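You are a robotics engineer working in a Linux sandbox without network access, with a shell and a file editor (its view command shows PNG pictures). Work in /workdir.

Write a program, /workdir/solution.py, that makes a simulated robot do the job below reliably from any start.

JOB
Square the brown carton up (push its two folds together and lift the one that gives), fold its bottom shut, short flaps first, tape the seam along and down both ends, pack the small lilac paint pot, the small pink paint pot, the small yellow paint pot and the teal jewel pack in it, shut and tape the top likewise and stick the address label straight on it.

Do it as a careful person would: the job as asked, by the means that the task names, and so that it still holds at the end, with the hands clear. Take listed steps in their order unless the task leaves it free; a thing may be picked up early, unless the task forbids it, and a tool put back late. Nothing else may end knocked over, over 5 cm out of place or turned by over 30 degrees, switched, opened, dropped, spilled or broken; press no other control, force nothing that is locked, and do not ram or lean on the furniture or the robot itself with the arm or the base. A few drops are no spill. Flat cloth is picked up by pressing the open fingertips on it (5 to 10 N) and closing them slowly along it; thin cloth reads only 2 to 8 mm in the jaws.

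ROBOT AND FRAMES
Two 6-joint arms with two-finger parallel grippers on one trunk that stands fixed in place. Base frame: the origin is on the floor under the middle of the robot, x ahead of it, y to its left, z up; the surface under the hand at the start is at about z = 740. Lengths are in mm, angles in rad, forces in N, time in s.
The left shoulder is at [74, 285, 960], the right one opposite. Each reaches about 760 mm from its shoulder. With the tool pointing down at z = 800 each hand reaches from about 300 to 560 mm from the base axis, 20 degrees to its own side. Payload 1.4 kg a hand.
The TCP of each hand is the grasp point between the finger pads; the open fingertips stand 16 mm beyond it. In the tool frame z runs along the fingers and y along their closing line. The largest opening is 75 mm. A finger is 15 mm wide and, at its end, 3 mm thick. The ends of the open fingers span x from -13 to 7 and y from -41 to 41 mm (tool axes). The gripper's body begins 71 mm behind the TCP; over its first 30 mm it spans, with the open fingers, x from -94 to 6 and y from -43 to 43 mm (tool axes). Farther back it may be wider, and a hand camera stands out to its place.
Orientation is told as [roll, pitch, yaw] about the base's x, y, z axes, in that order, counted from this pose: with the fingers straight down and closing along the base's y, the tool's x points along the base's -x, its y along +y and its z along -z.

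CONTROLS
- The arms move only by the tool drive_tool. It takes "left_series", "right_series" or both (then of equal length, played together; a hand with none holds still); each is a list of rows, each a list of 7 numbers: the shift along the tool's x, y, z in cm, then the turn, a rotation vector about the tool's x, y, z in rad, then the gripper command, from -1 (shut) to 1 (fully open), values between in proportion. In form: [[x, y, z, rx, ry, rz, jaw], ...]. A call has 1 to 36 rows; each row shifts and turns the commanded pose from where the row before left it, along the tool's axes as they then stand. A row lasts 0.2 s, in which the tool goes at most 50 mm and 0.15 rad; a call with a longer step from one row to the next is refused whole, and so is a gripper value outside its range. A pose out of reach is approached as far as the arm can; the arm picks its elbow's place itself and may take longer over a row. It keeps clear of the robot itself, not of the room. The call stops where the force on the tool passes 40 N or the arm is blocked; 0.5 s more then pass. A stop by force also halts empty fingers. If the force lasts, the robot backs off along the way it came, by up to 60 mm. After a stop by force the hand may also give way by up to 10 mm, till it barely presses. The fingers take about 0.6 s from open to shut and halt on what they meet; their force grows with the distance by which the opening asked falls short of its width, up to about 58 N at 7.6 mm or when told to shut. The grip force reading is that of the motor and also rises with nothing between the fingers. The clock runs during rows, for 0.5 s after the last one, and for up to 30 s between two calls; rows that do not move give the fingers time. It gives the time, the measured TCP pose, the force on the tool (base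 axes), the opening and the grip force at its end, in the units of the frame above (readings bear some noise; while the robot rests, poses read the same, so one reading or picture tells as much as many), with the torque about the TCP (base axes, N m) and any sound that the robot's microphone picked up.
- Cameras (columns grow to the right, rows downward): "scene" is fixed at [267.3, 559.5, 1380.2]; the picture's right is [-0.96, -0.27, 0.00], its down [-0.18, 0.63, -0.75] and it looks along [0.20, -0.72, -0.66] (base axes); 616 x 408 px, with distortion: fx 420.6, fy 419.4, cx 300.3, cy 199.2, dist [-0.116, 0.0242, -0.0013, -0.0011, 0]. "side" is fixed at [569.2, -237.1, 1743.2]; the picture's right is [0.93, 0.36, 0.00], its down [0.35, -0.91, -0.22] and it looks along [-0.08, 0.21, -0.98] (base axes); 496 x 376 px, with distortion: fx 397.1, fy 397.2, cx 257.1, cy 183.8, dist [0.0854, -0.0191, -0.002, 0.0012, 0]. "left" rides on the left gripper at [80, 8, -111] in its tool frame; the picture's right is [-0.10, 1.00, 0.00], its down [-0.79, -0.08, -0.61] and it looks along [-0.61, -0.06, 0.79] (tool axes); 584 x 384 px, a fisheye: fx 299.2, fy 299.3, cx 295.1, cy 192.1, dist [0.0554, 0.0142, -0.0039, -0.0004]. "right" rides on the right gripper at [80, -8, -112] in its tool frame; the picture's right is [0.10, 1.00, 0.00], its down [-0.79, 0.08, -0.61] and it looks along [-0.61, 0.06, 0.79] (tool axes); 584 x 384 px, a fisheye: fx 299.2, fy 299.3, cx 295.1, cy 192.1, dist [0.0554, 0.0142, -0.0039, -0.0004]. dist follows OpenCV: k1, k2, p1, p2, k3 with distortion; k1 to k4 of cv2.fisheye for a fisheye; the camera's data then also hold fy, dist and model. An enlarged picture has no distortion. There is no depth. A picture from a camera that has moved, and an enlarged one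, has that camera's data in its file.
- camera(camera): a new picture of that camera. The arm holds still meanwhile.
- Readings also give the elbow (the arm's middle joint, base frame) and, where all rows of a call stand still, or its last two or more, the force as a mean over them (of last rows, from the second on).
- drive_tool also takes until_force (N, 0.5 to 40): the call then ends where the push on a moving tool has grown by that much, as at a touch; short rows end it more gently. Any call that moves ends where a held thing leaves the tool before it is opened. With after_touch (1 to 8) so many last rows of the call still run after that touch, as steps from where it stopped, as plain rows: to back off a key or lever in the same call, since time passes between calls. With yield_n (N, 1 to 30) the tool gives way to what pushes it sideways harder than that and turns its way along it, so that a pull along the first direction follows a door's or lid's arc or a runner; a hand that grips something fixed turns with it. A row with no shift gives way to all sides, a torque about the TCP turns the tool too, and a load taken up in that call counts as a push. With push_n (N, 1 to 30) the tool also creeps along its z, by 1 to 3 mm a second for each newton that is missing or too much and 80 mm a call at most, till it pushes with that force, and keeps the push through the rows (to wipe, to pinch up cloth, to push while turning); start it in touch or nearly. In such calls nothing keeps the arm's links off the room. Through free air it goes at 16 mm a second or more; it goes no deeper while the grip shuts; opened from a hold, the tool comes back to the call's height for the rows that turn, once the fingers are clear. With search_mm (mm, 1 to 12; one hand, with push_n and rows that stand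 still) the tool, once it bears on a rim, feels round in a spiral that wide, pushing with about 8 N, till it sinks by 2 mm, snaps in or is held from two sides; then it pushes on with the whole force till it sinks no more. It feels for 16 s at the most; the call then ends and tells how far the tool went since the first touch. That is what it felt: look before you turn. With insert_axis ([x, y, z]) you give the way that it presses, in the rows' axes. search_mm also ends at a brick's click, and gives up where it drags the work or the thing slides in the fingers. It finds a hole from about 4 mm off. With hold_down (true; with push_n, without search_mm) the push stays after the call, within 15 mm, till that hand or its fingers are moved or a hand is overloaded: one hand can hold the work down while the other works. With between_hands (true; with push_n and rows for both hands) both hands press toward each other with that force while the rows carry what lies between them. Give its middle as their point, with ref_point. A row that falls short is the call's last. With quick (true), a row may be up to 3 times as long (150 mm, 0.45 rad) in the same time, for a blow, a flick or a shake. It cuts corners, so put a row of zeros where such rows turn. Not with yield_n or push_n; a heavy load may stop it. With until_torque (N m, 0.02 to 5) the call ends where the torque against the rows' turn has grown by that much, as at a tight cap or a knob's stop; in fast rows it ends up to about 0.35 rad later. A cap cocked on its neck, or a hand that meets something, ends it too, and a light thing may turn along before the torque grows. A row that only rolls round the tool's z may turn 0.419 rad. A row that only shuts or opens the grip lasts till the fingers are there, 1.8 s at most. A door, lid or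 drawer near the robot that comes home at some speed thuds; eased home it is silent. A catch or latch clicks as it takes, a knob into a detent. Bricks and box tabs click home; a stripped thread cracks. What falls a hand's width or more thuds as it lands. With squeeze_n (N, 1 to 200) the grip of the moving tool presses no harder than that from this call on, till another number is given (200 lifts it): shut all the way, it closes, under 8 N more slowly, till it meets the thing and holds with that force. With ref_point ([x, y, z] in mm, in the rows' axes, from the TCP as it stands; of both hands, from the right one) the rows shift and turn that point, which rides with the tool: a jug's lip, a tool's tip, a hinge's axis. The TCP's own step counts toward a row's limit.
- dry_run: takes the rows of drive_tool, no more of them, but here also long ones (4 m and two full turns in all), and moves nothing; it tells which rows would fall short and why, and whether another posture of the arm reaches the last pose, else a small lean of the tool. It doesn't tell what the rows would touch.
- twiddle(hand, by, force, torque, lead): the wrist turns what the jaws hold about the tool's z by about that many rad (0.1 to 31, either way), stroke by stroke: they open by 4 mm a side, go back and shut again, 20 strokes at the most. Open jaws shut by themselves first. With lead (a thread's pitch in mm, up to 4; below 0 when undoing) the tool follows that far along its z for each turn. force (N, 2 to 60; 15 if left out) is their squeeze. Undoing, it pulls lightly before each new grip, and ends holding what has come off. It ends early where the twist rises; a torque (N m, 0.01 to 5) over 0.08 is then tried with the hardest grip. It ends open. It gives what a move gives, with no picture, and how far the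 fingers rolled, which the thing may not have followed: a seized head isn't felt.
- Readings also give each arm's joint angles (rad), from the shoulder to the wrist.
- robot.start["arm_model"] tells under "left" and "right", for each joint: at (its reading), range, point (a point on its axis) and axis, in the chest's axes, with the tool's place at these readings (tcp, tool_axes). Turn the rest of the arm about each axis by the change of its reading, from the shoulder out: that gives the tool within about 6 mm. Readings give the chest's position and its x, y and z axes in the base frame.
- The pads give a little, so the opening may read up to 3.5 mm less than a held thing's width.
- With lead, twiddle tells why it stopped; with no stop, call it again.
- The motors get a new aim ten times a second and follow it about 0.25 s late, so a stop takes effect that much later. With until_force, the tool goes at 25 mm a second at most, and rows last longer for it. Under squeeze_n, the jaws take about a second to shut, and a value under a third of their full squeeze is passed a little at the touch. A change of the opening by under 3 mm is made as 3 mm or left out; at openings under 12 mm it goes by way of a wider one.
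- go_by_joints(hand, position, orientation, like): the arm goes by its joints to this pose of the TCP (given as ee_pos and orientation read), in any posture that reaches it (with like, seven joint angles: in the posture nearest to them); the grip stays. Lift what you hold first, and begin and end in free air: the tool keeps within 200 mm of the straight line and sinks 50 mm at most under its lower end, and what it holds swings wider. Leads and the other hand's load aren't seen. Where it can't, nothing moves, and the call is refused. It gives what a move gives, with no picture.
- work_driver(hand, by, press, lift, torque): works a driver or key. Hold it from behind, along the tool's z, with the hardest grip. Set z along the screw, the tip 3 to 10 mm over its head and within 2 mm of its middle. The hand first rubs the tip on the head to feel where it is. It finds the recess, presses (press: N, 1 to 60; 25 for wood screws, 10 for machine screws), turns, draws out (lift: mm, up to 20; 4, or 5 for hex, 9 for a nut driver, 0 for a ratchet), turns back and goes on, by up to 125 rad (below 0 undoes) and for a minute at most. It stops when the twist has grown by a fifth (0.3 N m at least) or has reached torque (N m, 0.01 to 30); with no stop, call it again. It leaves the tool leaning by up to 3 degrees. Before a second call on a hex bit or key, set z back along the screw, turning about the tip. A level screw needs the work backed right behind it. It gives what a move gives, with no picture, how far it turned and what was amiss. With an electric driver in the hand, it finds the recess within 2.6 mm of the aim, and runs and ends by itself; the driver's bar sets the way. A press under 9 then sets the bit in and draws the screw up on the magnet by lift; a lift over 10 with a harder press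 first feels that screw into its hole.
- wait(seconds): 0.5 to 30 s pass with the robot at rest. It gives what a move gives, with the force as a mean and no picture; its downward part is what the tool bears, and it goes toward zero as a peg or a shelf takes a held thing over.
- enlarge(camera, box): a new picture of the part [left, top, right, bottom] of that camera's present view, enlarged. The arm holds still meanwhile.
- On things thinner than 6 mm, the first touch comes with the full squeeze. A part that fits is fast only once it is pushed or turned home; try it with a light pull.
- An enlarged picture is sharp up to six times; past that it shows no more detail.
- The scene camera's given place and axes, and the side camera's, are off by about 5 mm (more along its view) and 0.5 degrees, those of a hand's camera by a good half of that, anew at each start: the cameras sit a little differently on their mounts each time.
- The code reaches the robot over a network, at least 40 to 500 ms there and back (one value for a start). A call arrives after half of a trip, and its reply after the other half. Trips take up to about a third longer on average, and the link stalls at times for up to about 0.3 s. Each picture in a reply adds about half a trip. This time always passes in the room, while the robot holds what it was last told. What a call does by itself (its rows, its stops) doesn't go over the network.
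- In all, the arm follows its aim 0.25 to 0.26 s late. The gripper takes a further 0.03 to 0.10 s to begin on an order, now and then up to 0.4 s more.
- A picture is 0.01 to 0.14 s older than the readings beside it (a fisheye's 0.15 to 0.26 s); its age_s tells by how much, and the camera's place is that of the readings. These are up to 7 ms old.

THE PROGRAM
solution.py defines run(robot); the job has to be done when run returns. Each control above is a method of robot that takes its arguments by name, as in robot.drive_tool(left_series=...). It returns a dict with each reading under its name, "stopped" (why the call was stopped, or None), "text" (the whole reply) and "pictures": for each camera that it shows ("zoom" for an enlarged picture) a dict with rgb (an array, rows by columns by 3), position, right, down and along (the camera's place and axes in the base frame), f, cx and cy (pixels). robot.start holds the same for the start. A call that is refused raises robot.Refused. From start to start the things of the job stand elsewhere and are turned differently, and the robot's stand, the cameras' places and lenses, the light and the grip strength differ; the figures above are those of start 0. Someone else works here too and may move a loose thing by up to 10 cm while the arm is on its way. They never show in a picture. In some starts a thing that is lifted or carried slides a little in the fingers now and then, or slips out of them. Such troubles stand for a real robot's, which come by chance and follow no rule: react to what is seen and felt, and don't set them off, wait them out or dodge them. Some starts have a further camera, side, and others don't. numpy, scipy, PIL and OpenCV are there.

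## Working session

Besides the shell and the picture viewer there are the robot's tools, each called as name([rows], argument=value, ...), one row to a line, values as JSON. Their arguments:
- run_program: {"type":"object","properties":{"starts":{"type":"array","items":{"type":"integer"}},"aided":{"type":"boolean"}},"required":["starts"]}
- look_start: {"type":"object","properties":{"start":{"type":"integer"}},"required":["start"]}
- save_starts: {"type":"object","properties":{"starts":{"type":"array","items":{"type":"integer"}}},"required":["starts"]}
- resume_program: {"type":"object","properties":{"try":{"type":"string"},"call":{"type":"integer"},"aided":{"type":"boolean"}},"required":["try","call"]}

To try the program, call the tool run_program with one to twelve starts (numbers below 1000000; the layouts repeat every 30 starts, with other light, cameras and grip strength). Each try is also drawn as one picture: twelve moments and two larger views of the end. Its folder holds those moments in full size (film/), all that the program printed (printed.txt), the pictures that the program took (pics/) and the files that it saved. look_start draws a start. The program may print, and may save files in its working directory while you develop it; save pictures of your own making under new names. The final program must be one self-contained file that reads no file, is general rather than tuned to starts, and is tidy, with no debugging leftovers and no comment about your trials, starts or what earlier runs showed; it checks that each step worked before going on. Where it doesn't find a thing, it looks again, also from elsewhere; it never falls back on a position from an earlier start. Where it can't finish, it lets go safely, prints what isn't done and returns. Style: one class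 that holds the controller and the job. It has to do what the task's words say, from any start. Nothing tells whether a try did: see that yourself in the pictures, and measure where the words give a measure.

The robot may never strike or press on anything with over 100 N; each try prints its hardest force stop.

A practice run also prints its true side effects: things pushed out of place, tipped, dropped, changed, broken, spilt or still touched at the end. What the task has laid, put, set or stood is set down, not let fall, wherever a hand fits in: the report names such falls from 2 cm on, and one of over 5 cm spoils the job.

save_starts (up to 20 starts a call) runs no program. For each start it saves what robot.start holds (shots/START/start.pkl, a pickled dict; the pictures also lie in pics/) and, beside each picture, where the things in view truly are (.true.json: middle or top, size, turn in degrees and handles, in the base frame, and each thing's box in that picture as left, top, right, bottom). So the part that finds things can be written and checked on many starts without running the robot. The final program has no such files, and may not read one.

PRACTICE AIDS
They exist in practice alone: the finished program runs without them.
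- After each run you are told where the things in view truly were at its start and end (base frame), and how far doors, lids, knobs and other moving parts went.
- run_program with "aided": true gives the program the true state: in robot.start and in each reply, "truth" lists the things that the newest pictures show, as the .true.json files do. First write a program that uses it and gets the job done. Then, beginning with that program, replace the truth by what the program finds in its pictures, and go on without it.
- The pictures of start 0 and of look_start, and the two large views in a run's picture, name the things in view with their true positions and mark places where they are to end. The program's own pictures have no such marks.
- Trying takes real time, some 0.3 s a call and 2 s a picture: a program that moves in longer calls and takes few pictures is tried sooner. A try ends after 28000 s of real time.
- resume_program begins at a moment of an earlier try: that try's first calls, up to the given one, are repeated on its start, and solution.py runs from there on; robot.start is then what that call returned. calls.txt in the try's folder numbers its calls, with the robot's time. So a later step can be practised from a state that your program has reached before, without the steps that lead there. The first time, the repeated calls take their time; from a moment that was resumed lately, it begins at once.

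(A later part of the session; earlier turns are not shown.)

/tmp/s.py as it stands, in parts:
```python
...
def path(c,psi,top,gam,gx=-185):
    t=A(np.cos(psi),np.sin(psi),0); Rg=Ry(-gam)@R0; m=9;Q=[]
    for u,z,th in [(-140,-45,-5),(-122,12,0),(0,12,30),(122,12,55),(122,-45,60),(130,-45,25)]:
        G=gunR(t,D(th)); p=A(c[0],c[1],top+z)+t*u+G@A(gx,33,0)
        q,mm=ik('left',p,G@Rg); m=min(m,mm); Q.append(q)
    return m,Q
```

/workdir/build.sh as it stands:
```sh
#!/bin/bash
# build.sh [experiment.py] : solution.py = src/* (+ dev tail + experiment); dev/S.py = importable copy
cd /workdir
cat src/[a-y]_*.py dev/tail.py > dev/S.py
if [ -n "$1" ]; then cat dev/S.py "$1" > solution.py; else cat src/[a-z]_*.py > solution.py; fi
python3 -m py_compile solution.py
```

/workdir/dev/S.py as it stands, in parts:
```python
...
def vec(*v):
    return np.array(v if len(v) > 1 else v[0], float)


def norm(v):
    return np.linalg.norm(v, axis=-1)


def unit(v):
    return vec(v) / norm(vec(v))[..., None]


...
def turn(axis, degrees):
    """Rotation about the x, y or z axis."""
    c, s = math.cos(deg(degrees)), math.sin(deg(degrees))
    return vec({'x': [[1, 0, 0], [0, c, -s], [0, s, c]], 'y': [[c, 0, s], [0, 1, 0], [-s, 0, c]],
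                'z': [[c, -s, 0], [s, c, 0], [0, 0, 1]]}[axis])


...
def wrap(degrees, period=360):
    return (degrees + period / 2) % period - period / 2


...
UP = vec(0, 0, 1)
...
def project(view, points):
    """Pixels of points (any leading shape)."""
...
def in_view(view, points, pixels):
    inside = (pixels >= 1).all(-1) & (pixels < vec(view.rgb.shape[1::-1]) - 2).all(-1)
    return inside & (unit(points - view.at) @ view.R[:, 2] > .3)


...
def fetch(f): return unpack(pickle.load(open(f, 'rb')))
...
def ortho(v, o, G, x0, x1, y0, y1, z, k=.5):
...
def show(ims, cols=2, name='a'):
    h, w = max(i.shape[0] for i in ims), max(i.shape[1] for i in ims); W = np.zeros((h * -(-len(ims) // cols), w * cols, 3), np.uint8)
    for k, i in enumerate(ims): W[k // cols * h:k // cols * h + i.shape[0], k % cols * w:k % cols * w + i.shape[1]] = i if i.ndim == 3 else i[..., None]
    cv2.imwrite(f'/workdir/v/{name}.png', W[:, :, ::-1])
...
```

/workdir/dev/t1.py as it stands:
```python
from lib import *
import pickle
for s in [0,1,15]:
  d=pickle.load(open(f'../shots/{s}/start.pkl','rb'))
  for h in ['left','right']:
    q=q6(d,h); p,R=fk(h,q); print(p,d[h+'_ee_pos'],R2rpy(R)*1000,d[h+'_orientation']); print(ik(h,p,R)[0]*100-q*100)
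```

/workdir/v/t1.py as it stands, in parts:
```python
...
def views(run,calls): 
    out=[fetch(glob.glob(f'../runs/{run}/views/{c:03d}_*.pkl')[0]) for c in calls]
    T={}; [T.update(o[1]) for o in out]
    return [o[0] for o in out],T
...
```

resume_program(try="081_start24", call=293, aided=true)

```text
start 24: the program ran to its end; ended at 503 s after 8 calls; force stops 0; side effects: class carton back is still touched; class carton front bottom is still touched; class gun is still touched; class carton back bottom is still touched; picture: runs/086_start24/film.png
truly, at the start (base frame, mm): brown carton middle [411.0, 33.0, 742.0], turned -72.0 degrees; small lilac paint pot middle [312.0, -321.0, 759.0], turned 157.0 degrees; brown carton inside top [368.0, 19.0, 818.0], turned -72.0 degrees; small pink paint pot middle [469.0, -315.0, 759.0], turned -79.0 degrees; small yellow paint pot middle [297.0, -185.0, 759.0], turned -104.0 degrees; teal jewel pack middle [377.0, -411.0, 753.0], turned 26.0 degrees; address label middle [601.0, -312.0, 815.0], turned -96.0 degrees; brown carton left bottom flap middle [319.0, 39.0, 748.0], turned to 0.0 degrees (shut 90.0, open 0.0); brown carton front bottom flap middle [326.0, 5.0, 742.0], turned to 0.0 degrees (shut 90.0, open 0.0); brown carton left wall middle [400.0, 66.0, 748.0], turned to 2.0 degrees (shut 90.0, open 0.0); brown carton back bottom flap middle [374.0, -138.0, 751.0], turned to 0.0 degrees (shut 90.0, open 0.0); brown carton right bottom flap middle [388.0, -170.0, 744.0], turned to -0.0 degrees (shut 90.0, open 0.0); brown carton back wall middle [458.0, -110.0, 751.0], turned to 178.0 degrees (shut 90.0, open 0.0); brown carton left top flap middle [480.0, 93.0, 748.0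], turned to 0.0 degrees (shut 90.0, open 0.0); brown carton front top flap middle [495.0, 61.0, 742.0], turned to 0.0 degrees (shut 90.0, open 0.0); label feeder middle [627.0, -314.0, 777.0], turned -96.0 degrees
truly, at the end (base frame, mm): brown carton middle [376.0, 68.0, 866.0], turned -156.0 degrees; small lilac paint pot middle [312.0, -321.0, 759.0], turned 157.0 degrees; brown carton inside top [407.0, -2.0, 911.0], turned -156.0 degrees; small pink paint pot middle [469.0, -315.0, 759.0], turned -79.0 degrees; small yellow paint pot middle [297.0, -185.0, 759.0], turned -104.0 degrees; teal jewel pack middle [377.0, -411.0, 753.0], turned 26.0 degrees; address label middle [601.0, -312.0, 815.0], turned -96.0 degrees; brown carton left bottom flap middle [472.0, 28.0, 911.0], turned to 93.5 degrees (shut 90.0, open 0.0); brown carton front bottom flap middle [392.0, 33.0, 917.0], turned to 90.5 degrees (shut 90.0, open 0.0); brown carton back bottom flap middle [419.0, -39.0, 918.0], turned to 88.5 degrees (shut 90.0, open 0.0); red tape gun middle [223.0, -91.0, 1085.0], turned 111.0 degrees; brown carton left wall middle [507.0, 43.0, 866.0], turned to 88.2 degrees (shut 90.0, open 0.0); brown carton back wall middle [434.0, -74.0, 866.0], turned to 91.8 degrees (shut 90.0, open 0.0); brown carton right bottom flap middle [338.0, -34.0, 912.0], turned to 92.4 degrees (shut 90.0, open 0.0); brown carton left top flap middle [507.0, 42.0, 781.0], turned to 1.1 degrees (shut 90.0, open 0.0); brown carton front top flap middle [376.0, 68.0, 778.0], turned to 0.2 degrees (shut 90.0, open 0.0)
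truly, parts that move: brown carton left bottom flap turns from 90 (shut) to 0 (open) degrees: 0 at the start, 0 to 93.5 on the way, 93.5 at the end; brown carton front bottom flap turns from 90 (shut) to 0 (open) degrees: 0 at the start, 0 to 90.5 on the way, 90.5 at the end; brown carton left wall turns from 90 (shut) to 0 (open) degrees: 2 at the start, 2 to 88.2 on the way, 88.2 at the end; brown carton back bottom flap turns from 90 (shut) to 0 (open) degrees: 0 at the start, 0 to 88.5 on the way, 88.5 at the end; brown carton right bottom flap turns from 90 (shut) to 0 (open) degrees: -0 at the start, -0 to 92.4 on the way, 92.4 at the end; brown carton back wall turns from 90 (shut) to 0 (open) degrees: 178 at the start, 91.8 to 178 on the way, 91.8 at the end; brown carton left top flap turns from 90 (shut) to 0 (open) degrees: 0 at the start, 0 to 1.1 on the way, 1.1 at the end; brown carton front top flap turns from 90 (shut) to 0 (open) degrees: 0 at the start, 0 to 0.3 on the way, 0.2 at the end
```

```bash
cd /workdir; cat runs/086_start24/log.txt | cut -c1-220; ls runs/086_start24/pics
```

```text
resumed /workdir/runs/081_start24/log.txt 293
#297 note: None heard: rip
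#298 TRIAL y-8 tw0 p6 z0,0 st5 side0: at [-128.  -10.] twist -2.0 F [-8. -2. -3.] lagz 9 z -57 w 21.8 RIP
      pulled [-3.9  4.4 -0.1] 
329_right.json
329_right.png
336_scene.json
336_scene.png
337_zoom.json
337_zoom.png
```

```bash
cd /workdir; (cat x/e6.py; echo "TRIALS=[dict(press=6,y=y) for y in (-44,-36,-30,-24,-18,-13,-8)]") > x/e7.py; ./build.sh x/e7.py; cat src/b_const.py
```

```text
# ---------------------------------------------------------------- hands and things

GOODS = ('lilac pot', 'pink pot', 'yellow pot', 'jewel pack')
OPEN = 75.0
FINGERTIPS = vec([7, -38.5, 15.3], [7, 38.5, 15.3])     # as a hand camera sees the open ones
TIP_CORNERS = vec([(x, y, 16) for x in (-4, 7) for y in (-2.5, 2.5)])
CHEST = block(np.zeros(3), np.eye(3), (-200, -440, 780), (168, 440, 865))
SHOULDER = {h: block(BASE[h], np.eye(3), (-52, -52, -100), (52, 52, 70)) for h in HANDS}
PARK = {h: Way(vec(215, 385 * SIDE[h], 1020), aim(0, 12)) for h in HANDS}
SURVEY = {
    'left': [[.43, .52, 1.35, .71, 2.29, -.28], [.65, -.37, 2.29, .6, 2.1, -1.39],
             [.18, .41, 2.66, -1.34, 1.64, -1.84], [-.17, -.12, 1.73, 1.08, 1.18, .99],
             [.74, -.3, 2.6, .19, 2.13, 1.3], [-.15, .57, 2.24, -.96, .66, 1.5],
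             [-.41, -.43, 2.53, .67, .66, -.94], [-.28, .81, 1.29, .96, .31, -.84]],
    'right': [[-.17, .23, 2.06, .7, .53, .36], [.07, .01, 2.75, -.88, .53, 1.69],
              [.59, -.4, 2.08, .74, 1.48, 1.54], [0, 1, .95, 1.09, .37, .18],
              [-.43, -.14, 2.86, -.68, .49, -1.89], [.83, -.01, 2.78, -.66, 2.13, -1.55],
              [-.12, -.2, 1.81, 1.11, 1.12, -1.8], [.4, .47, 1.1, .95, 1.68, -.52]]}
# Spread of the errors: shift and turn of a fixed camera or an arm's base; for an arm also its
# joint offsets and the shift and turn of its camera.
HAND_SPREAD = vec([6] * 3 + [.008, .008, .002] + [.015] * 3 + [.04] * 3 + [3] * 3 + [.005] * 3)
FIXED_SPREAD = vec([7] * 3 + [.009] * 3)


WORK = vec(400, 20)                                     # where both arms work best
PACKING = vec(380, -40)                                 # where the right hand gets upright into the carton
STILL = np.zeros(3)
NOTHING = np.zeros((0, 4))
SLACK = 8                                               # by which the blank slides up to the left fingertip
AMPLE = 14                                              # mm of room that are enough for any move


def tip_at(point, R, force=STILL, jaw=0):
    return Way(vec(point) - 16 * R[:, 2], R, jaw, vec(force))


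def touch(point, R, toward, force=STILL, jaw=0):
    """The way whose fingertip bears on a face at the point, coming at it along toward."""
    weight = np.exp(TIP_CORNERS @ (toward @ R) / 1.5)
    return Way(vec(point) - R @ (weight @ TIP_CORNERS / weight.sum()), R, jaw, vec(force))


def shifted(way, shift, **changes):
    return way._replace(p=way.p + shift, **changes)


def carried(place, ways):
    """Ways given in a thing's frame, in the base frame."""
    G = turn('z', place.yaw)
    return [way._replace(p=place.at + G @ way.p, R=G @ way.R, force=G @ way.force) for way in ways]


def towed(way, start, end, drag=0):
    """Ways that take a hand along with a thing from one place to another, in the frame of the first."""
    shift, swing = (end.at - start.at) @ turn('z', start.yaw), end.yaw - start.yaw
    ways = [carried(Place(shift * share, swing * share), [way])[0] for share in np.linspace(0, 1, 5)]
    return [w._replace(force=w.force + drag * unit(ways[-1].p - way.p + 1e-6)) for w in ways]


def hinged(inward, angle):
    """For a flap folded inward by an angle: the direction from its hinge to its edge, and that of folding on."""
    sin, cos = math.sin(deg(angle)), math.cos(deg(angle))
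    return inward * sin + UP * cos, inward * cos - UP * sin


def beside(R, out):
    """Whether a shut hand with its fingertip on a wall keeps clear of that wall."""
    spheres = gripper(0)
    points = (spheres[:, :3] - 16 * UP) @ R.T
    return (points @ out - spheres[:, 3] + 7 > .12 * norm(points)).all()


class Trouble(Exception):
    """A step cannot be done."""
```

resume_program(try="081_start24", call=293, aided=true)

```text
start 24: the program ran to its end; ended at 559 s after 47 calls; force stops 0; side effects: class carton back is still touched; class carton front bottom is still touched; class gun is still touched; class carton back bottom is still touched; picture: runs/087_start24/film.png
truly, at the start (base frame, mm): brown carton middle [411.0, 33.0, 742.0], turned -72.0 degrees; small lilac paint pot middle [312.0, -321.0, 759.0], turned 157.0 degrees; brown carton inside top [368.0, 19.0, 818.0], turned -72.0 degrees; small pink paint pot middle [469.0, -315.0, 759.0], turned -79.0 degrees; small yellow paint pot middle [297.0, -185.0, 759.0], turned -104.0 degrees; teal jewel pack middle [377.0, -411.0, 753.0], turned 26.0 degrees; address label middle [601.0, -312.0, 815.0], turned -96.0 degrees; brown carton left bottom flap middle [319.0, 39.0, 748.0], turned to 0.0 degrees (shut 90.0, open 0.0); brown carton front bottom flap middle [326.0, 5.0, 742.0], turned to 0.0 degrees (shut 90.0, open 0.0); brown carton left wall middle [400.0, 66.0, 748.0], turned to 2.0 degrees (shut 90.0, open 0.0); brown carton back bottom flap middle [374.0, -138.0, 751.0], turned to 0.0 degrees (shut 90.0, open 0.0); brown carton right bottom flap middle [388.0, -170.0, 744.0], turned to -0.0 degrees (shut 90.0, open 0.0); brown carton back wall middle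 [458.0, -110.0, 751.0], turned to 178.0 degrees (shut 90.0, open 0.0); brown carton left top flap middle [480.0, 93.0, 748.0], turned to 0.0 degrees (shut 90.0, open 0.0); brown carton front top flap middle [495.0, 61.0, 742.0], turned to 0.0 degrees (shut 90.0, open 0.0); label feeder middle [627.0, -314.0, 777.0], turned -96.0 degrees
truly, at the end (base frame, mm): brown carton middle [377.0, 67.0, 866.0], turned -156.0 degrees; small lilac paint pot middle [312.0, -321.0, 759.0], turned 157.0 degrees; brown carton inside top [408.0, -3.0, 911.0], turned -156.0 degrees; small pink paint pot middle [469.0, -315.0, 759.0], turned -79.0 degrees; small yellow paint pot middle [297.0, -185.0, 759.0], turned -104.0 degrees; teal jewel pack middle [377.0, -411.0, 753.0], turned 26.0 degrees; address label middle [601.0, -312.0, 815.0], turned -96.0 degrees; brown carton left bottom flap middle [473.0, 26.0, 911.0], turned to 93.6 degrees (shut 90.0, open 0.0); brown carton front bottom flap middle [392.0, 32.0, 917.0], turned to 90.5 degrees (shut 90.0, open 0.0); brown carton back bottom flap middle [420.0, -40.0, 918.0], turned to 88.7 degrees (shut 90.0, open 0.0); brown carton left wall middle [508.0, 41.0, 866.0], turned to 88.6 degrees (shut 90.0, open 0.0); red tape gun middle [220.0, -84.0, 1103.0], turned 36.0 degrees; brown carton back wall middle [436.0, -75.0, 866.0], turned to 91.4 degrees (shut 90.0, open 0.0); brown carton right bottom flap middle [339.0, -35.0, 912.0], turned to 92.4 degrees (shut 90.0, open 0.0); brown carton left top flap middle [508.0, 41.0, 781.0], turned to 1.1 degrees (shut 90.0, open 0.0); brown carton front top flap middle [376.0, 68.0, 778.0], turned to -0.9 degrees (shut 90.0, open 0.0)
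truly, parts that move: brown carton left bottom flap turns from 90 (shut) to 0 (open) degrees: 0 at the start, 0 to 93.6 on the way, 93.6 at the end; brown carton front bottom flap turns from 90 (shut) to 0 (open) degrees: 0 at the start, 0 to 90.5 on the way, 90.5 at the end; brown carton left wall turns from 90 (shut) to 0 (open) degrees: 2 at the start, 2 to 88.6 on the way, 88.6 at the end; brown carton back bottom flap turns from 90 (shut) to 0 (open) degrees: 0 at the start, 0 to 88.7 on the way, 88.7 at the end; brown carton right bottom flap turns from 90 (shut) to 0 (open) degrees: -0 at the start, -0 to 92.4 on the way, 92.4 at the end; brown carton back wall turns from 90 (shut) to 0 (open) degrees: 178 at the start, 91.4 to 178 on the way, 91.4 at the end; brown carton left top flap turns from 90 (shut) to 0 (open) degrees: 0 at the start, 0 to 1.1 on the way, 1.1 at the end; brown carton front top flap turns from 90 (shut) to 0 (open) degrees: 0 at the start, -1.3 to 0.3 on the way, -0.9 at the end
```

```bash
cd /workdir; cat runs/087_start24/log.txt | cut -c1-220; ls runs/087_start24/pics
```

```text
resumed /workdir/runs/081_start24/log.txt 293
#294 note: None left hand out of reach, approached as far as the arm can: row 5 (row 5: the arm would meet the other arm; short by 13.0 mm and 0.0 rad)
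#295 note: None left hand out of reach, approached as far as the arm can: row 8 (row 8: the arm would meet the other arm; short by 3.0 mm and 0.0 rad)
#296 TRIAL y-44 tw0 p6 z0,0 st5 side0: at [-102.  -64.] twist -4.5 F [-1.  1. -1.] lagz -48 z 13 w 21.8 -
#297 note: None the right forearm leant on something, up to 4 N
      pulled [-43.5   7.8 -20.1] 
#300 note: None left hand out of reach, approached as far as the arm can: row 4 (row 4: the arm would meet the other arm; short by 15.0 mm and 0.0 rad) the right forearm leant on something, up to 5 N
#301 note: None left hand out of reach, approached as far as the arm can: row 8 (row 8: the arm would meet the other arm; short by 5.0 mm and 0.017 rad)
#302 TRIAL y-36 tw0 p6 z0,0 st5 side0: at [-110.  -77.] twist -4.3 F [-0. -0. -2.] lagz -41 z 15 w 21.8 -
      pulled [-34.9   9.1 -19.7] 
#305 note: None left hand out of reach, approached as far as the arm can: row 4 (row 4: the arm would meet the other arm; short by 15.0 mm and 0.0 rad) the right forearm leant on something, up to 6 N
#306 note: None left hand out of reach, approached as far as the arm can: row 8 (row 8: the arm would meet the other arm; short by 4.0 mm and 0.017 rad)
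#307 TRIAL y-30 tw0 p6 z0,0 st5 side0: at [-110.  -69.] twist -4.1 F [-1. -0. -1.] lagz -41 z 12 w 21.8 -
      pulled [-28.5  13.5 -24.5] 
#310 note: None left hand out of reach, approached as far as the arm can: row 4 (row 4: the arm would meet the other arm; short by 13.0 mm and 0.0 rad) the right forearm leant on something, up to 7 N
#312 TRIAL y-24 tw0 p6 z0,0 st5 side0: at [-68. -64.] twist -6.6 F [-1. -0.  2.] lagz -47 z 13 w 21.8 -
      pulled [-10.3  20.9 -32.4] 
#315 note: None left hand out of reach, approached as far as the arm can: row 5 (row 5: the arm would meet the other arm; short by 16.0 mm and 0.0 rad) the right forearm leant on something, up to 12 N
#317 TRIAL y-18 tw0 p6 z0,0 st5 side0: at [-62. -55.] twist -7.0 F [-1.  1.  2.] lagz -50 z 17 w 21.8 -
      pulled [ -4.2  24.6 -42.1] 
#320 note: None left hand out of reach, approached as far as the arm can: row 5 (row 5: the arm would meet the other arm; short by 5.0 mm and 0.0 rad)
#322 TRIAL y-13 tw0 p6 z0,0 st5 side0: at [-123.  -61.] twist -1.8 F [-8. -0.  0.] lagz -52 z 9 w 21.8 -
      pulled [ -6.4  25.6 -42. ] 
#328 note: None heard: rip
#329 note: None heard: rip
#329 TRIAL y-8 tw0 p6 z0,0 st5 side0: at [-129.  -30.] twist -2.0 F [-8.  1. -2.] lagz -22 z -35 w 21.8 RIP
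      pulled [ -4.2  14.7 -31.1] 
329_right.json
329_right.png
336_scene.json
336_scene.png
337_zoom.json
337_zoom.png
344_zoom.json
344_zoom.png
351_zoom.json
351_zoom.png
358_zoom.json
358_zoom.png
364_zoom.json
364_zoom.png
370_zoom.json
370_zoom.png
378_zoom.json
378_zoom.png
```

```bash
cd /workdir; cat v/t1.py | head -50; for r in 077_start5 077_start7 077_start24 079_start5 079_start4 080_start24 081_start24; do echo == $r; grep -n -E "snap|grip \[" runs/$r/log.txt | cut -c1-150; done
```

```text
import sys; sys.path.insert(0,'../dev')
from see1 import *
import glob
def views(run,calls): 
    out=[fetch(glob.glob(f'../runs/{run}/views/{c:03d}_*.pkl')[0]) for c in calls]
    T={}; [T.update(o[1]) for o in out]
    return [o[0] for o in out],T
if __name__=='__main__':
  ims=[]
  for calls in ((575,576,577,578),(596,597,598,599),(601,602,603,604)):
    V,T=views('079_start4',calls); t=truth_of(T,'jewel pack'); pl=Place(t[0]*(1,1,0),t[1])
    p=fit(V,KINDS['jewel pack'].model,pl,(6,8)); print(calls,brief(p),'%.2f'%p.match,p.doubt)
    for v in V:
        col,faces=posed(KINDS['jewel pack'].model,p)[0]
        sh,n,off=edges(v,col,faces,4); print('   ',len(off),np.isfinite(off).sum(),(abs(off)<2).sum())
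        u=project(v,p.at+750*UP).astype(int)
        if len(off)>5:
            r=50; crop=lambda a:cv2.resize(a[max(u[1]-r,0):u[1]+r,max(u[0]-r,0):u[0]+r],None,fx=2,fy=2)
            ims+=[crop(v.rgb),crop((likeness(v.tint,'teal')*255).astype(np.uint8))]
  show(ims,6)
== 077_start5
231:#375   grip [-198.7   34.   761.9] turned [ 0.   4.1 -0.5] centre err [ 1.3 -0.  -3.4]
253:#407 note: None heard: snap
== 077_start7
174:#270   grip [-198.4   34.3  759.1] turned [ 0.1  3.5 -0.9] centre err [-3.5 -0.3  1.2]
197:#302 note: None heard: snap
442:#691   grip [-198.    34.3  759.1] turned [ 0.1  3.2 -0.7] centre err [-4.5  0.7  1.7]
== 077_start24
189:#290   grip [-201.    34.2  759.9] turned [ 0.   3.7 -0.5] centre err [-0.4 -2.4 -1.1]
208:#325 note: None heard: snap, rip
216:#333 note: None heard: snap
== 079_start5
205:#340   grip [-199.    33.7  759.4] turned [-0.   3.7  0. ] centre err [ 3.3  0.6 -2.2]
213:#359 note: None heard: snap, rip, rip
231:#377 note: None heard: snap
527:#810   grip [-197.6   33.8  759.6] turned [ 0.   3.6 -0.2] centre err [ 4.3  1.4 -1.4]
535:#827 note: None heard: snap, rip
547:#839 note: None heard: snap, rip
550:#842 note: None heard: snap
== 079_start4
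197:#308   grip [-197.6   34.   760.6] turned [ 0.1  2.8 -0.8] centre err [3.1 0.6 0.4]
221:#346 note: None heard: snap
== 080_start24
33:#304   grip [-200.4   33.7  758.5] turned [ 0.  -0.3 -0.4] centre err [ 0.3 -2.1  0.8]
68:#343 note: None heard: snap
== 081_start24
23:#283   grip [-205.9   33.6  757.8] turned [ 0.1 -1.2 -0.8] centre err [ 0.2 -4.9  2.3]
```

```bash
cd /workdir; cat src/b_see.py
```

```text
# ---------------------------------------------------------------- finding things

# Log red/green and log blue/green of each colour, counted from the table's, and how far they may be off.
COLOURS = {'green': (0, 0, .11, .09), 'brown': (.42, -.2, .19, .19), 'lilac': (.38, .6, .25, .28),
           'pink': (.88, .48, .32, .24), 'yellow': (.33, -1.5, .25, .8), 'teal': (-.8, .17, .55, .2),
           'red': (1.05, .08, .42, .22), 'plain': (.18, .11, .12, .12)}
MAP_LOW, MAP_STEP, MAP_SIZE = vec(80, -620), 4, (250, 330)
MAP = grid(vec(*MAP_LOW, 0), vec(0, MAP_STEP, 0), vec(MAP_STEP, 0, 0), *MAP_SIZE[::-1])
Place = namedtuple('Place', 'at yaw shape match doubt', defaults=((), 1, None))


def tints(rgb):
    logs = np.log(cv2.GaussianBlur(rgb.astype(np.float32), (0, 0), .6) + 3)
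    return np.dstack([logs[..., 0] - logs[..., 1], logs[..., 2] - logs[..., 1], logs[..., 1]])


def table_tint(pictures):
    pixels = np.vstack([tints(rgb)[::4, ::4].reshape(-1, 3) for rgb in pictures])
    return np.median(pixels[(abs(pixels[:, 0] + .25) < .15) & (pixels[:, 1] < -.02) & (pixels[:, 2] > 4)], 0).astype(np.float32)


def likeness(tint, colour):
    """How much (0 to 1) each pixel is of a colour; 'dark' and 'white' are kinds of plain."""
    if colour in ('dark', 'white'):
        light = np.clip(tint[..., 2] / .3 + 2.5, 0, 1)
        return (1 - light) * likeness(tint * .5 + (.09, .055, 0), 'plain') if colour == 'dark' else light * likeness(tint, 'plain')
    red, blue, by_red, by_blue = COLOURS[colour]
    like = np.clip(2 - 1.5 * np.hypot((tint[..., 0] - red) / by_red, (tint[..., 1] - blue) / by_blue), 0, 1)
    return like if colour not in ('green', 'brown') else like * np.clip(tint[..., 2] / .2 + 7, 0, 1)


def in_view(view, points, pixels):
    inside = (pixels >= 1).all(-1) & (pixels < vec(view.rgb.shape[1::-1]) - 2).all(-1)
    return inside & (unit(points - view.at) @ view.R[:, 2] > .3)


def votes(views, colour, z):
    """A map of the plane at height z: positive where the views show the colour, negative where they show another."""
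    points, total, weight = MAP + z * UP, 0, .5
    for view in views:
        pixels = project(view, points)
        tint, seen = lookup(view.tint, pixels), in_view(view, points, pixels)
        like = likeness(tint, colour)
        other = np.maximum(likeness(tint, 'green'), .4 * (1 - likeness(tint, 'dark'))) * (1 - like)
        total, weight = total + seen * (like - other), weight + seen * (like + other)
    return (total / weight).astype(np.float32)


def scout(views, marks, yaws, allowed):
    """The likeliest places for a pattern of (colour, height, points) among the allowed cells of the map."""
    maps = [np.pad(votes(views, colour, z), 100, constant_values=-1) for colour, z, _ in marks]
    scores = np.zeros((len(yaws), *MAP_SIZE), np.float32)
    for yaw, score in zip(yaws, scores):
        for plane, (_, _, points) in zip(maps, marks):
            for i, j in (vec(points) @ turn('z', yaw)[:2, :2].T / MAP_STEP + 100.5).astype(int):
                score += plane[i:i + MAP_SIZE[0], j:j + MAP_SIZE[1]] / len(points) / len(marks)
    best = np.where(allowed, scores.max(0), -1)
    for _ in range(3):
        cell = np.unravel_index(best.argmax(), MAP_SIZE)
        yield Place(MAP[cell], yaws[scores[:, cell[0], cell[1]].argmax()], (), best[cell])
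        best[norm(MAP - MAP[cell]) < 70] = -1


def outline(faces):
    """Points all round each face (faces by points by 3)."""
    count = max(1, 40 // faces.shape[1])
    shares = ((np.arange(count) + .5) / count)[:, None]
    sides = faces[:, :, None] + (np.roll(faces, -1, 1) - faces)[:, :, None] * shares
    return sides.reshape(len(faces), -1, 3)


def edges(view, colour, faces, reach):
    """Where the picture has the silhouette of some faces: which outline points show, their normals, and by how
    many pixels the edge lies outside of each (nan where there is none)."""
    points, corners = outline(faces), project(view, faces)
    pixels, count = project(view, points), points.shape[1] // faces.shape[1]
    along = (project(view, points + np.repeat(np.roll(faces, -1, 1) - faces, count, 1) * .01) - pixels) * 100 / count
    spaced = np.diff((np.cumsum(norm(along), 1) / 4).astype(int), axis=1, prepend=0) > 0
    mask = np.zeros(view.rgb.shape[:2], np.uint8)
    for ends, sides in zip(corners, pixels.reshape(*corners.shape[:2], count, 2)):
        ring = np.concatenate([ends[:, None], sides], 1).reshape(-1, 2)
        cv2.fillPoly(mask, [np.round(ring * 8).astype(np.int32)], 1, shift=3)
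    mask = cv2.morphologyEx(mask, cv2.MORPH_CLOSE, disc(3))
    normals = unit(along + 1e-9)[..., ::-1] * (1, -1)
    side = (lookup(mask, pixels - 2.5 * normals, cv2.INTER_NEAREST).astype(int)
            - lookup(mask, pixels + 2.5 * normals, cv2.INTER_NEAREST))
    shown = spaced & (side != 0) & in_view(view, points, pixels + 4 * normals) & in_view(view, points, pixels - 4 * normals)
    normals = (normals * side[..., None])[shown]
    if not shown.any():
        return shown, normals, np.zeros(0)
    steps = np.arange(-reach - 3, reach + 4)
    line = pixels[shown][:, None] + normals[:, None] * steps[:, None]
    tint = lookup(view.tint, line)
    like = likeness(tint, colour)
    hidden = likeness(tint, 'dark') * (colour != 'white') + ~in_view(view, points[shown][:, None], line)
    window = np.lib.stride_tricks.sliding_window_view(like, 7, 1)
    drop = (window[..., :3].sum(-1) - window[..., 4:].sum(-1)) / 3
    best = (drop - .3 * abs(steps[3:-3]) / reach).argmax(1)
    rows = np.arange(len(best))
    rgb = lookup(view.rgb, line)[rows[:, None], best[:, None] + np.arange(7)].astype(float)
    change = (np.diff(rgb, axis=1) * (rgb[:, 5:] - rgb[:, :2]).mean(1, keepdims=True)).sum(-1).clip(0) ** 2 + 1e-6
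    offsets = steps[best] + change @ (np.arange(6) + .5) / change.sum(1)
    offsets[(drop[rows, best] < .4) | (hidden[rows, best + 5] + hidden[rows, best + 6] > .6)] = np.nan
    clear = hidden[:, reach:reach + 7].sum(1) < 1
    if colour != 'white':
        clear &= likeness(tint[:, :reach + 2], 'white').mean(1) < .7
    shown[shown] = clear
    return shown, normals[clear], offsets[clear]


def nudged(place, step):
    """A place moved by a step in x, y, yaw and the numbers of its shape."""
    return place._replace(at=place.at + vec(*step[:2], 0), yaw=place.yaw + step[2], shape=vec(place.shape) + step[3:])


def posed(model, place):
    return [(colour, faces @ turn('z', place.yaw).T + place.at) for colour, faces in model(*place.shape)]


def edge_terms(views, model, place, reach):
    """Weighted equations from the edges within reach (mm) of a model's silhouettes: their slopes by the place and
    by their view's pose, their offsets and their views; last, the share of the outline that lies on edges,
    for which views that hardly show the thing count little."""
    count = 3 + len(place.shape)
    rows, tally = [np.zeros((0, count + 8))], np.zeros((len(views), 2))
    others = [posed(model, nudged(place, step)) for step in np.eye(count) * .01]
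    for k, (colour, faces) in enumerate(posed(model, place)):
        points = outline(faces)
        moves = vec([outline(other[k][1]) - points for other in others]) * 100
        for index, view in enumerate(views):
            scale = view.f[0] / norm(points.mean((0, 1)) - view.at)
            pixels = int(np.clip(reach * scale, 2, 24))
            shown, normals, offsets = edges(view, colour, faces, pixels)
            found = np.isfinite(offsets)
            tally[index] += (abs(offsets) < max(2, 3 * scale)).sum(), len(offsets)
            if found.any():
                at, offsets = points[shown][found], offsets[found]
                shifted = project(view, at + np.eye(3)[:, None] * .1) - project(view, at)
                slope = (shifted * normals[found]).sum(-1).T * 10
                weight = 1 / np.sqrt((1 + (3 * offsets / pixels) ** 2) * (1 + len(at) / 20)) / max(1, pixels / 4)
                terms = np.c_[(moves[:, shown][:, found] * slope).sum(-1).T, -slope, np.cross(slope, at - view.at), offsets]
                rows.append(np.c_[terms * weight[:, None], np.full(len(at), index)])
    rows, (hits, total) = np.vstack(rows), np.where(tally[:, 0] > .15 * tally[:, 1], 1, .25) @ tally
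    return rows[:, :count], rows[:, count:-2], rows[:, -2], rows[:, -1].astype(int), hits / (total + 4)


def fit(views, model, place, spread, reach=None):
    """Refine a place by laying the model's silhouettes on the pictures' edges.

    model(*shape) gives (colour, faces) pairs in the thing's frame; spread is how far x and y, the yaw and each
    number of the shape may be off.
    """
    spread, moved = vec(spread[0], *spread), 0
    for share in (1, 1, .7, .5, .35, .25, 0, 0):
        own, _, offsets, _, match = edge_terms(views, model, place, max(3, (reach or 1.5 * spread[0]) * share))
        doubt = np.linalg.inv(own.T @ own + np.diag(spread ** -2))
        step = doubt @ (own.T @ offsets - moved / spread ** 2)
        place, moved = nudged(place, step), moved + step
    return place._replace(match=match, doubt=np.sqrt(np.diag(doubt)))


def ring(radius, x=0, y=0, count=12):
    angles = np.arange(count) * 2 * math.pi / count
    return np.c_[x + radius * np.cos(angles), y + radius * np.sin(angles)]


def lattice(xs, ys):
    return vec(list(itertools.product(xs, ys)))


def flat(points, z):
    return np.c_[points, np.full(len(points), z)][None]


def slab(x0, x1, y0, y1, low, high):
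    """The faces of a box."""
    plan = [(x0, y0), (x1, y0), (x1, y1), (x0, y1)]
    sides = [[(*a, low), (*b, low), (*b, high), (*a, high)] for a, b in zip(plan, plan[1:] + plan[:1])]
    return np.vstack([flat(plan, high), sides])


LENGTH, WIDTH, HEIGHT, FLAP, BOARD = 220, 150, 101, 76, 3.5      # the carton's inside, and its flaps
RIM = {'bottom': TABLE + FLAP + HEIGHT, 'top': TABLE + 2 + HEIGHT}      # of the long flaps' hinges, by the end that is up


def walls(opening):
    """For each wall of the carton's cross-section, a long one first: its ends and its outward normal."""
    along, across = vec(LENGTH, 0, 0), WIDTH * heading(180 - opening)
    corners = -along / 2 + vec([0 * along, along, along + across, across])
    return [(a, b, np.cross(unit(b - a), UP)) for a, b in zip(corners, np.roll(corners, -1, 0))]


def lying_carton(opening):
    """x runs from the middle of the wall that it lies on toward the fold that stays down."""
    depth = (HEIGHT / 2 + FLAP) * UP
    faces = vec([vec([a - depth, b - depth, b + depth, a + depth]) + out * BOARD for a, b, out in walls(opening)])
    return [('brown', faces[..., [0, 2, 1]] + UP * (TABLE + BOARD + .8))]


def standing_carton(rim, opening, *flaps):
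    """The flaps at the upper end, in the order: right, far, left, near, as seen along x."""
    faces = []
    for k, ((a, b, out), angle) in enumerate(zip(walls(opening), flaps)):
        hinge, slot = UP * (rim - 4 * (k % 2)), unit(b - a) * 2
        tip = hinge + FLAP * (UP * math.cos(deg(angle)) - out * math.sin(deg(angle)))
        faces += [vec([a + UP * TABLE, b + UP * TABLE, b + hinge, a + hinge]) + out * BOARD,
                  vec([a + slot + hinge, b - slot + hinge, b - slot + tip, a + slot + tip]) + out * BOARD * .7]
    return [('brown', vec(faces) - WIDTH / 2 * heading(180 - opening))]


def lying_blocks(opening):
    shift, rise = WIDTH * heading(180 - opening)[:2]
    return [((min(shift, 0) - 114, -127, TABLE), (max(shift, 0) + 114, 127, TABLE + 9 + rise))]


def standing_blocks(rim, opening, *flaps):
    shear, long, short = abs(heading(opening)[0]) * WIDTH / 2, heading(min(flaps[::2])), heading(min(flaps[1::2]))
    x, y = 114 + shear + FLAP * max(0, -short[1]), 79 + FLAP * max(0, -long[1])
    return [((-x, -y, TABLE), (x, y, rim + 2 + FLAP * max(0, long[0], short[0])))]


# For each kind of thing: its pattern, the yaws to try, its model, how far its yaw and shape may be off from one
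# look to the next, the blocks (low, high) that it fills, and the least share of its outline that has to match.
Kind = namedtuple('Kind', 'marks yaws model spread blocks least', defaults=[.5])
KINDS = {f'{colour} pot': Kind([(colour, 778, ring(10)), ('white', 778, ring(20))], [0],
                               lambda colour=colour: [(colour, flat(ring(16, count=20), 778.5))], (.01,),
                               lambda: [((-21, -21, TABLE), (21, 21, 778))]) for colour in ('lilac', 'pink', 'yellow')}
KINDS['jewel pack'] = Kind(
    [('teal', 766, lattice((-31, 31), (-18, 0, 18))), ('teal', 750, lattice((-28, 0, 28), (-15, 15)))], range(0, 180, 10),
    lambda: [('teal', slab(-35, 35, -22.5, 22.5, TABLE, 766))], (8,), lambda: [((-35, -23, TABLE), (35, 23, 766))], .38)
KINDS['label'] = Kind(
    [('white', 815, lattice((-52, -25, 0, 25, 52), (-33, 33))),
     ('dark', 815, np.vstack([lattice((-15, 20, 55), (-48, 48)), lattice([70], (-30, 0, 30))]))], range(-60, 80, 6),
    lambda: [('white', flat([(-58, -38.5), (58, -38.5), (58, 38.5), (-58, 38.5)], 815.5))], (4,),
    lambda: [((-36, -60, TABLE), (88, 60, 815)), ((-57, -38, 813), (0, 38, 816))], .28)
KINDS['tape gun'] = Kind(
    [('red', 797, ring(24, -105, 60)), ('red', 772, lattice(range(-285, -170, 20), (28, 38)))], range(-40, 130, 4),
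    lambda: [('red', flat(ring(37, -105, 60, 20), 797)), ('red', slab(-293, -164.5, 23.5, 43.5, 752, 786))], (4,),
    lambda: [((-295, 22, TABLE), (-160, 44, 786)), ((-160, 5, TABLE), (-50, 114, 798)), ((-60, -13, TABLE), (13, 50, 795))])
KINDS['blank'] = Kind(
    [('brown', 748, lattice(range(-248, 110, 43), (-114, 0, 114))),
     ('green', TABLE, np.vstack([lattice(range(-248, 110, 43), (-140, 140)), lattice((-275, 125), range(-100, 101, 40))]))],
    range(30, 210, 4), lying_carton, (4, 3), lying_blocks)
KINDS['carton'] = Kind(None, None, standing_carton, (5, .01, 3, 8, 8, 8, 8), standing_blocks)
KINDS['card'] = Kind(
    [('white', 755, lattice([7], range(-200, 201, 40))), ('white', 960, lattice([150], range(-200, 201, 40))),
     ('green', TABLE, np.vstack([lattice([-12], range(-200, 201, 40)), lattice((0, 20), (-228, 228))]))], range(-40, 90, 3),
    lambda: [('white', vec([[(0, -213, 746), (168, -213, 983), (168, 213, 983), (0, 213, 746)]]))], (4,),
    lambda: [((x - 2, -214, TABLE), (175, 214, TABLE + 6 + (x + 28) * 1.41)) for x in range(0, 168, 28)], .2)


def blocks_of(name, place):
    return [block(place.at, turn('z', place.yaw), *box) for box in KINDS[name].blocks(*place.shape)]


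HANDLE, ROLLER = vec(-197, 33, 765), vec(0, 0, 769)      # in the frame of the lying gun
GUN_GRIP = HANDLE - 5 * UP, aim(180, -1)                 # the left hand's pose on it, once it has sagged
GUN_TILTS = 5, 15, 25, -5, 35, -15
FLOOR = TABLE + 2 * BOARD + .5


def held_gun(pitch, rise):
    return [(colour, (faces - HANDLE) @ turn('y', pitch).T + HANDLE + rise * UP) for colour, faces in KINDS['tape gun'].model()]


def cargo_of(name, place, pose):
    """Points all round a thing, in the axes of the tool that holds it."""
    points = shell(blocks_of(name, place))
    return np.c_[(points[:, :3] - pose[0]) @ pose[1], points[:, 3]]


def gun_cargo(p, R):
    return cargo_of('tape gun', Place(STILL, 0), (p, R))


def hold_of(name, place, pose):
    """The middle of a thing's foot and points all round it, in the axes of the tool that holds it."""
    return (place.at + TABLE * UP - pose[0]) @ pose[1], cargo_of(name, place, pose)


def table_frame(views):
    """The near right corner of the green table top, its yaw and its width."""
    green = cv2.morphologyEx((votes(views, 'green', TABLE) > .5).astype(np.uint8), cv2.MORPH_OPEN, disc(2))
    patches = ndimage.label(green)[0]
    points = MAP_LOW + MAP_STEP * np.argwhere((np.bincount(patches.ravel())[patches] > 600) & (patches > 0))
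    if len(points) < 3000:
        raise Trouble('the table is not seen')
    hull = points[spatial.ConvexHull(points).vertices]

    def hugging(yaw):
        own = hull @ turn('z', yaw)[:2, :2]
        return sum(np.ptp(own[own[:, k] < own[:, k].min() + 8, 1 - k]) for k in (0, 1))

    yaws = np.arange(-20, 65, .5)
    scores = vec([hugging(yaw) for yaw in yaws])
    yaw = yaws[scores > scores.max() * .97].mean()
    own = hull @ turn('z', yaw)[:2, :2]
    return Place(turn('z', yaw) @ vec(*own.min(0) - 2, 0), yaw, (np.ptp(own[:, 1]) + 4,))
```

```bash
cd /workdir/v; cat > tp1.py <<'E'
from t1 import *
import os
ims=[]
for run,lo,hi,z in (('077_start5',408,425,918.7),('077_start7',303,320,918.7),('077_start24',334,350,918.7),('079_start5',378,392,918.7),('079_start5',843,862,844.7),('079_start4',347,365,918.7),('080_start24',344,360,918.7)):
    fs=[f for f in sorted(glob.glob(f'../runs/{run}/views/*.pkl')) if lo<=int(os.path.basename(f)[:3])<=hi]
    print(run,[os.path.basename(f)[:-4] for f in fs])
    best=None
    for f in fs:
        v,T=fetch(f)
        if 'brown carton inside' not in T: continue
        t=T['brown carton inside']; c=vec(t['top'])*(1,1,0)
        P=c+z*UP; u=project(v,P)
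        if not in_view(v,P,u): continue
        sc=v.f[0]/norm(P-v.at)*abs(unit(P-v.at)[2])
        if best is None or sc>best[0]: best=(sc,v,c,t['yaw'],f)
    if best:
        _,v,c,yaw,f=best; yaw=28+wrap(yaw-28,180)
        im=ortho(v,c,turn('z',yaw),-130,130,-90,90,z,.6); cv2.putText(im,run+os.path.basename(f),(30,290),0,.4,(255,255,255)); ims.append(im)
show(ims,3)
E
OMP_NUM_THREADS=1 python3 tp1.py
```

```text
077_start5 ['421_scene', '422_side', '423_left', '424_right']
077_start7 ['316_scene', '317_side', '318_left', '319_right']
077_start24 ['341_scene', '342_side', '343_left', '344_right', '347_scene', '348_side', '349_left', '350_right']
079_start5 ['385_scene', '386_side', '387_left', '388_right', '391_scene', '392_side']
079_start5 ['855_scene', '856_side', '857_left', '858_right', '861_scene', '862_side']
079_start4 ['360_scene', '361_side', '362_left', '363_right']
080_start24 ['355_scene', '356_side', '357_left', '358_right']
```

View /workdir/v/a.png

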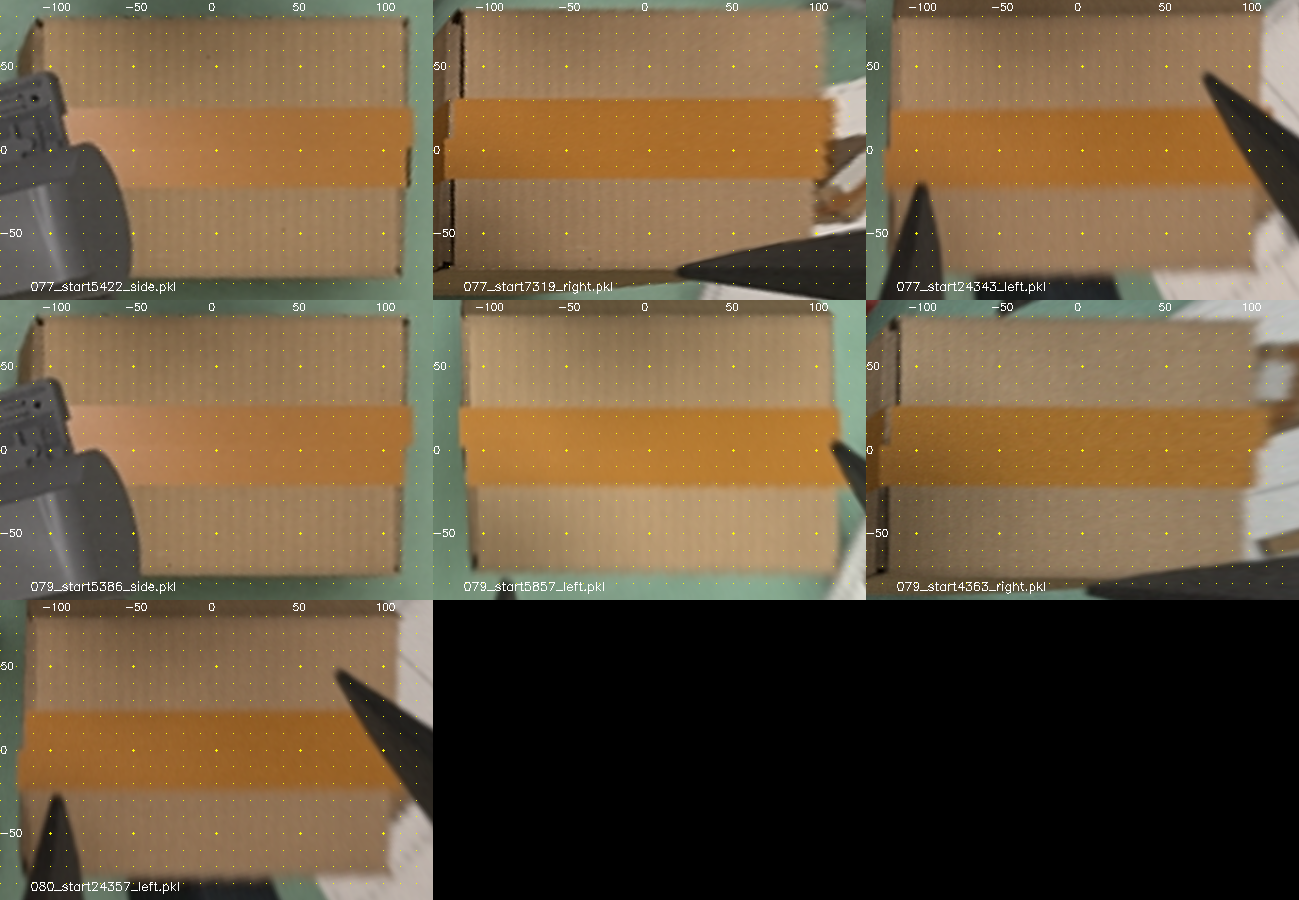

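```bash
cd /workdir/v; cat ../dev/see1.py | head -40; cat > tp2.py <<'E'
from t1 import *
ims=[]
for run,calls in (('081_start24',(281,282,283)),('079_start5',(338,339,340))):
    V,T=views(run,calls); print(run,T.get('red tape gun'))
    for v in V:
        t=T['red tape gun']; u=project(v,vec(t['centre'])).astype(int)
        if v is V[0]: ims.append(v.rgb)
        else:
            r=70; ims.append(cv2.resize(v.rgb[max(u[1]-r,0):u[1]+r,max(u[0]-r,0):u[0]+r],(384,384)))
show(ims,3)
E
OMP_NUM_THREADS=1 python3 tp2.py
```

```text
from S import *
import lay,glob
def raw(n): return fetch(sorted(glob.glob(f'/workdir/runs/*_start{n}/shots.pkl'))[-1])
def packer(n,cls=Dev):
    shots,mount,T,fixed=raw(n)
    class R: start=lay.start(n)
    s=cls(R); s.mount=mount; s.T=dict(lay.truth(n),**T); return s,shots
def load(n):
    "bundle-adjusted packer (cached)"
    f=f'/workdir/v/cal{n}.pkl'; s,shots=packer(n)
    if os.path.exists(f): s.__dict__.update(fetch(f)); return s,shots
    s.calibrate(shots); keep(f[:-4],{k:v for k,v in s.__dict__.items() if k not in('robot','reply')}); return s,shots
def classes(v):
    C=dict(green=(0,140,0),brown=(200,120,40),lilac=(160,100,255),pink=(255,80,200),yellow=(255,255,0),teal=(0,220,220),red=(255,0,0),white=(255,255,255),dark=(60,60,120))
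    return np.clip(sum(likeness(v.tint,k)[...,None]*vec(c) for k,c in C.items()),0,255).astype(np.uint8)
def tr(T,name):
    if name=='tape gun':
        t=T['red tape gun']; G=turn('z',t['yaw']); return vec(t['centre'])+G@vec(141.5,-50,0),t['yaw']
    if name=='label': t=T['address label']; return vec(t['centre']),t['yaw']+90
    if name=='blank': t=T['brown carton']; return vec(t['centre']),t['yaw']+180
    t=[v for k,v in T.items() if k.endswith(name.replace(' pot',' paint pot'))][0]; return vec(t['centre']),t['yaw']
def pmap(f,xs):
    import multiprocessing as mp
    with mp.Pool(os.cpu_count()) as p: return p.map(f,xs,1)
LAYS=[int(f.split('start')[1].split('/')[0]) for f in glob.glob('/workdir/runs/*/shots.pkl')]; LAYS=sorted({n for n in LAYS if n<30})
def mapped(n,cls=Dev):
    s,shots=packer(n,cls); s.__dict__.update(fetch(f'/workdir/v/map{n}.pkl')); return s,shots
def overlay(v,model,place,reach=4,zoom=3,pad=12):
    "crop of a view with model outline (blue) and found edges (yellow)"
    parts=posed(model,place); px=np.vstack([project(v,outline(f)).reshape(-1,2) for _,f in parts]); lo=np.clip(px.min(0)-pad,0,vec(v.rgb.shape[1::-1])-20).astype(int); hi=np.clip(px.max(0)+pad,lo+20,v.rgb.shape[1::-1]).astype(int)
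    zoom=min(zoom,420/(hi-lo).max()); im=cv2.resize(v.rgb[lo[1]:hi[1],lo[0]:hi[0]],None,fx=zoom,fy=zoom,interpolation=cv2.INTER_CUBIC); P=lambda p:tuple(((p-lo+.5)*zoom).astype(int))
    for c,f in parts:
        shown,nrm,off=edges(v,c,f,reach)
        for p,k,o in zip(project(v,outline(f))[shown],nrm,off):
            cv2.circle(im,P(p),1,(0,80,255),-1)
            if np.isfinite(o): cv2.circle(im,P(p+k*o),1,(255,255,0),-1)
    return im
def best(views,model,place,cnt):
    by=edge_terms(views,model,place,4)[3]; k=np.bincount(by,minlength=len(views))/vec([norm(v.at-place.at-760*UP) for v in views]); return [views[i] for i in np.argsort(-k)[:cnt]]
def plan_view(s,extra=(),spheres=None,k=2.6,title=''):
081_start24 {'name': 'red tape gun', 'centre': [219.0, -80.0, 1122.0], 'size': [307.0, 125.0, 58.0], 'yaw': -58.0, 'tilt': 93, 'foot_top_z': [967.0, 1277.0], 'handles': [[231.0, -68.0, 1216.0]]}
079_start5 {'name': 'red tape gun', 'centre': [209.0, -69.0, 1133.0], 'size': [307.0, 125.0, 58.0], 'yaw': -51.0, 'tilt': 90, 'foot_top_z': [979.0, 1287.0], 'handles': [[224.0, -60.0, 1226.0]]}
```

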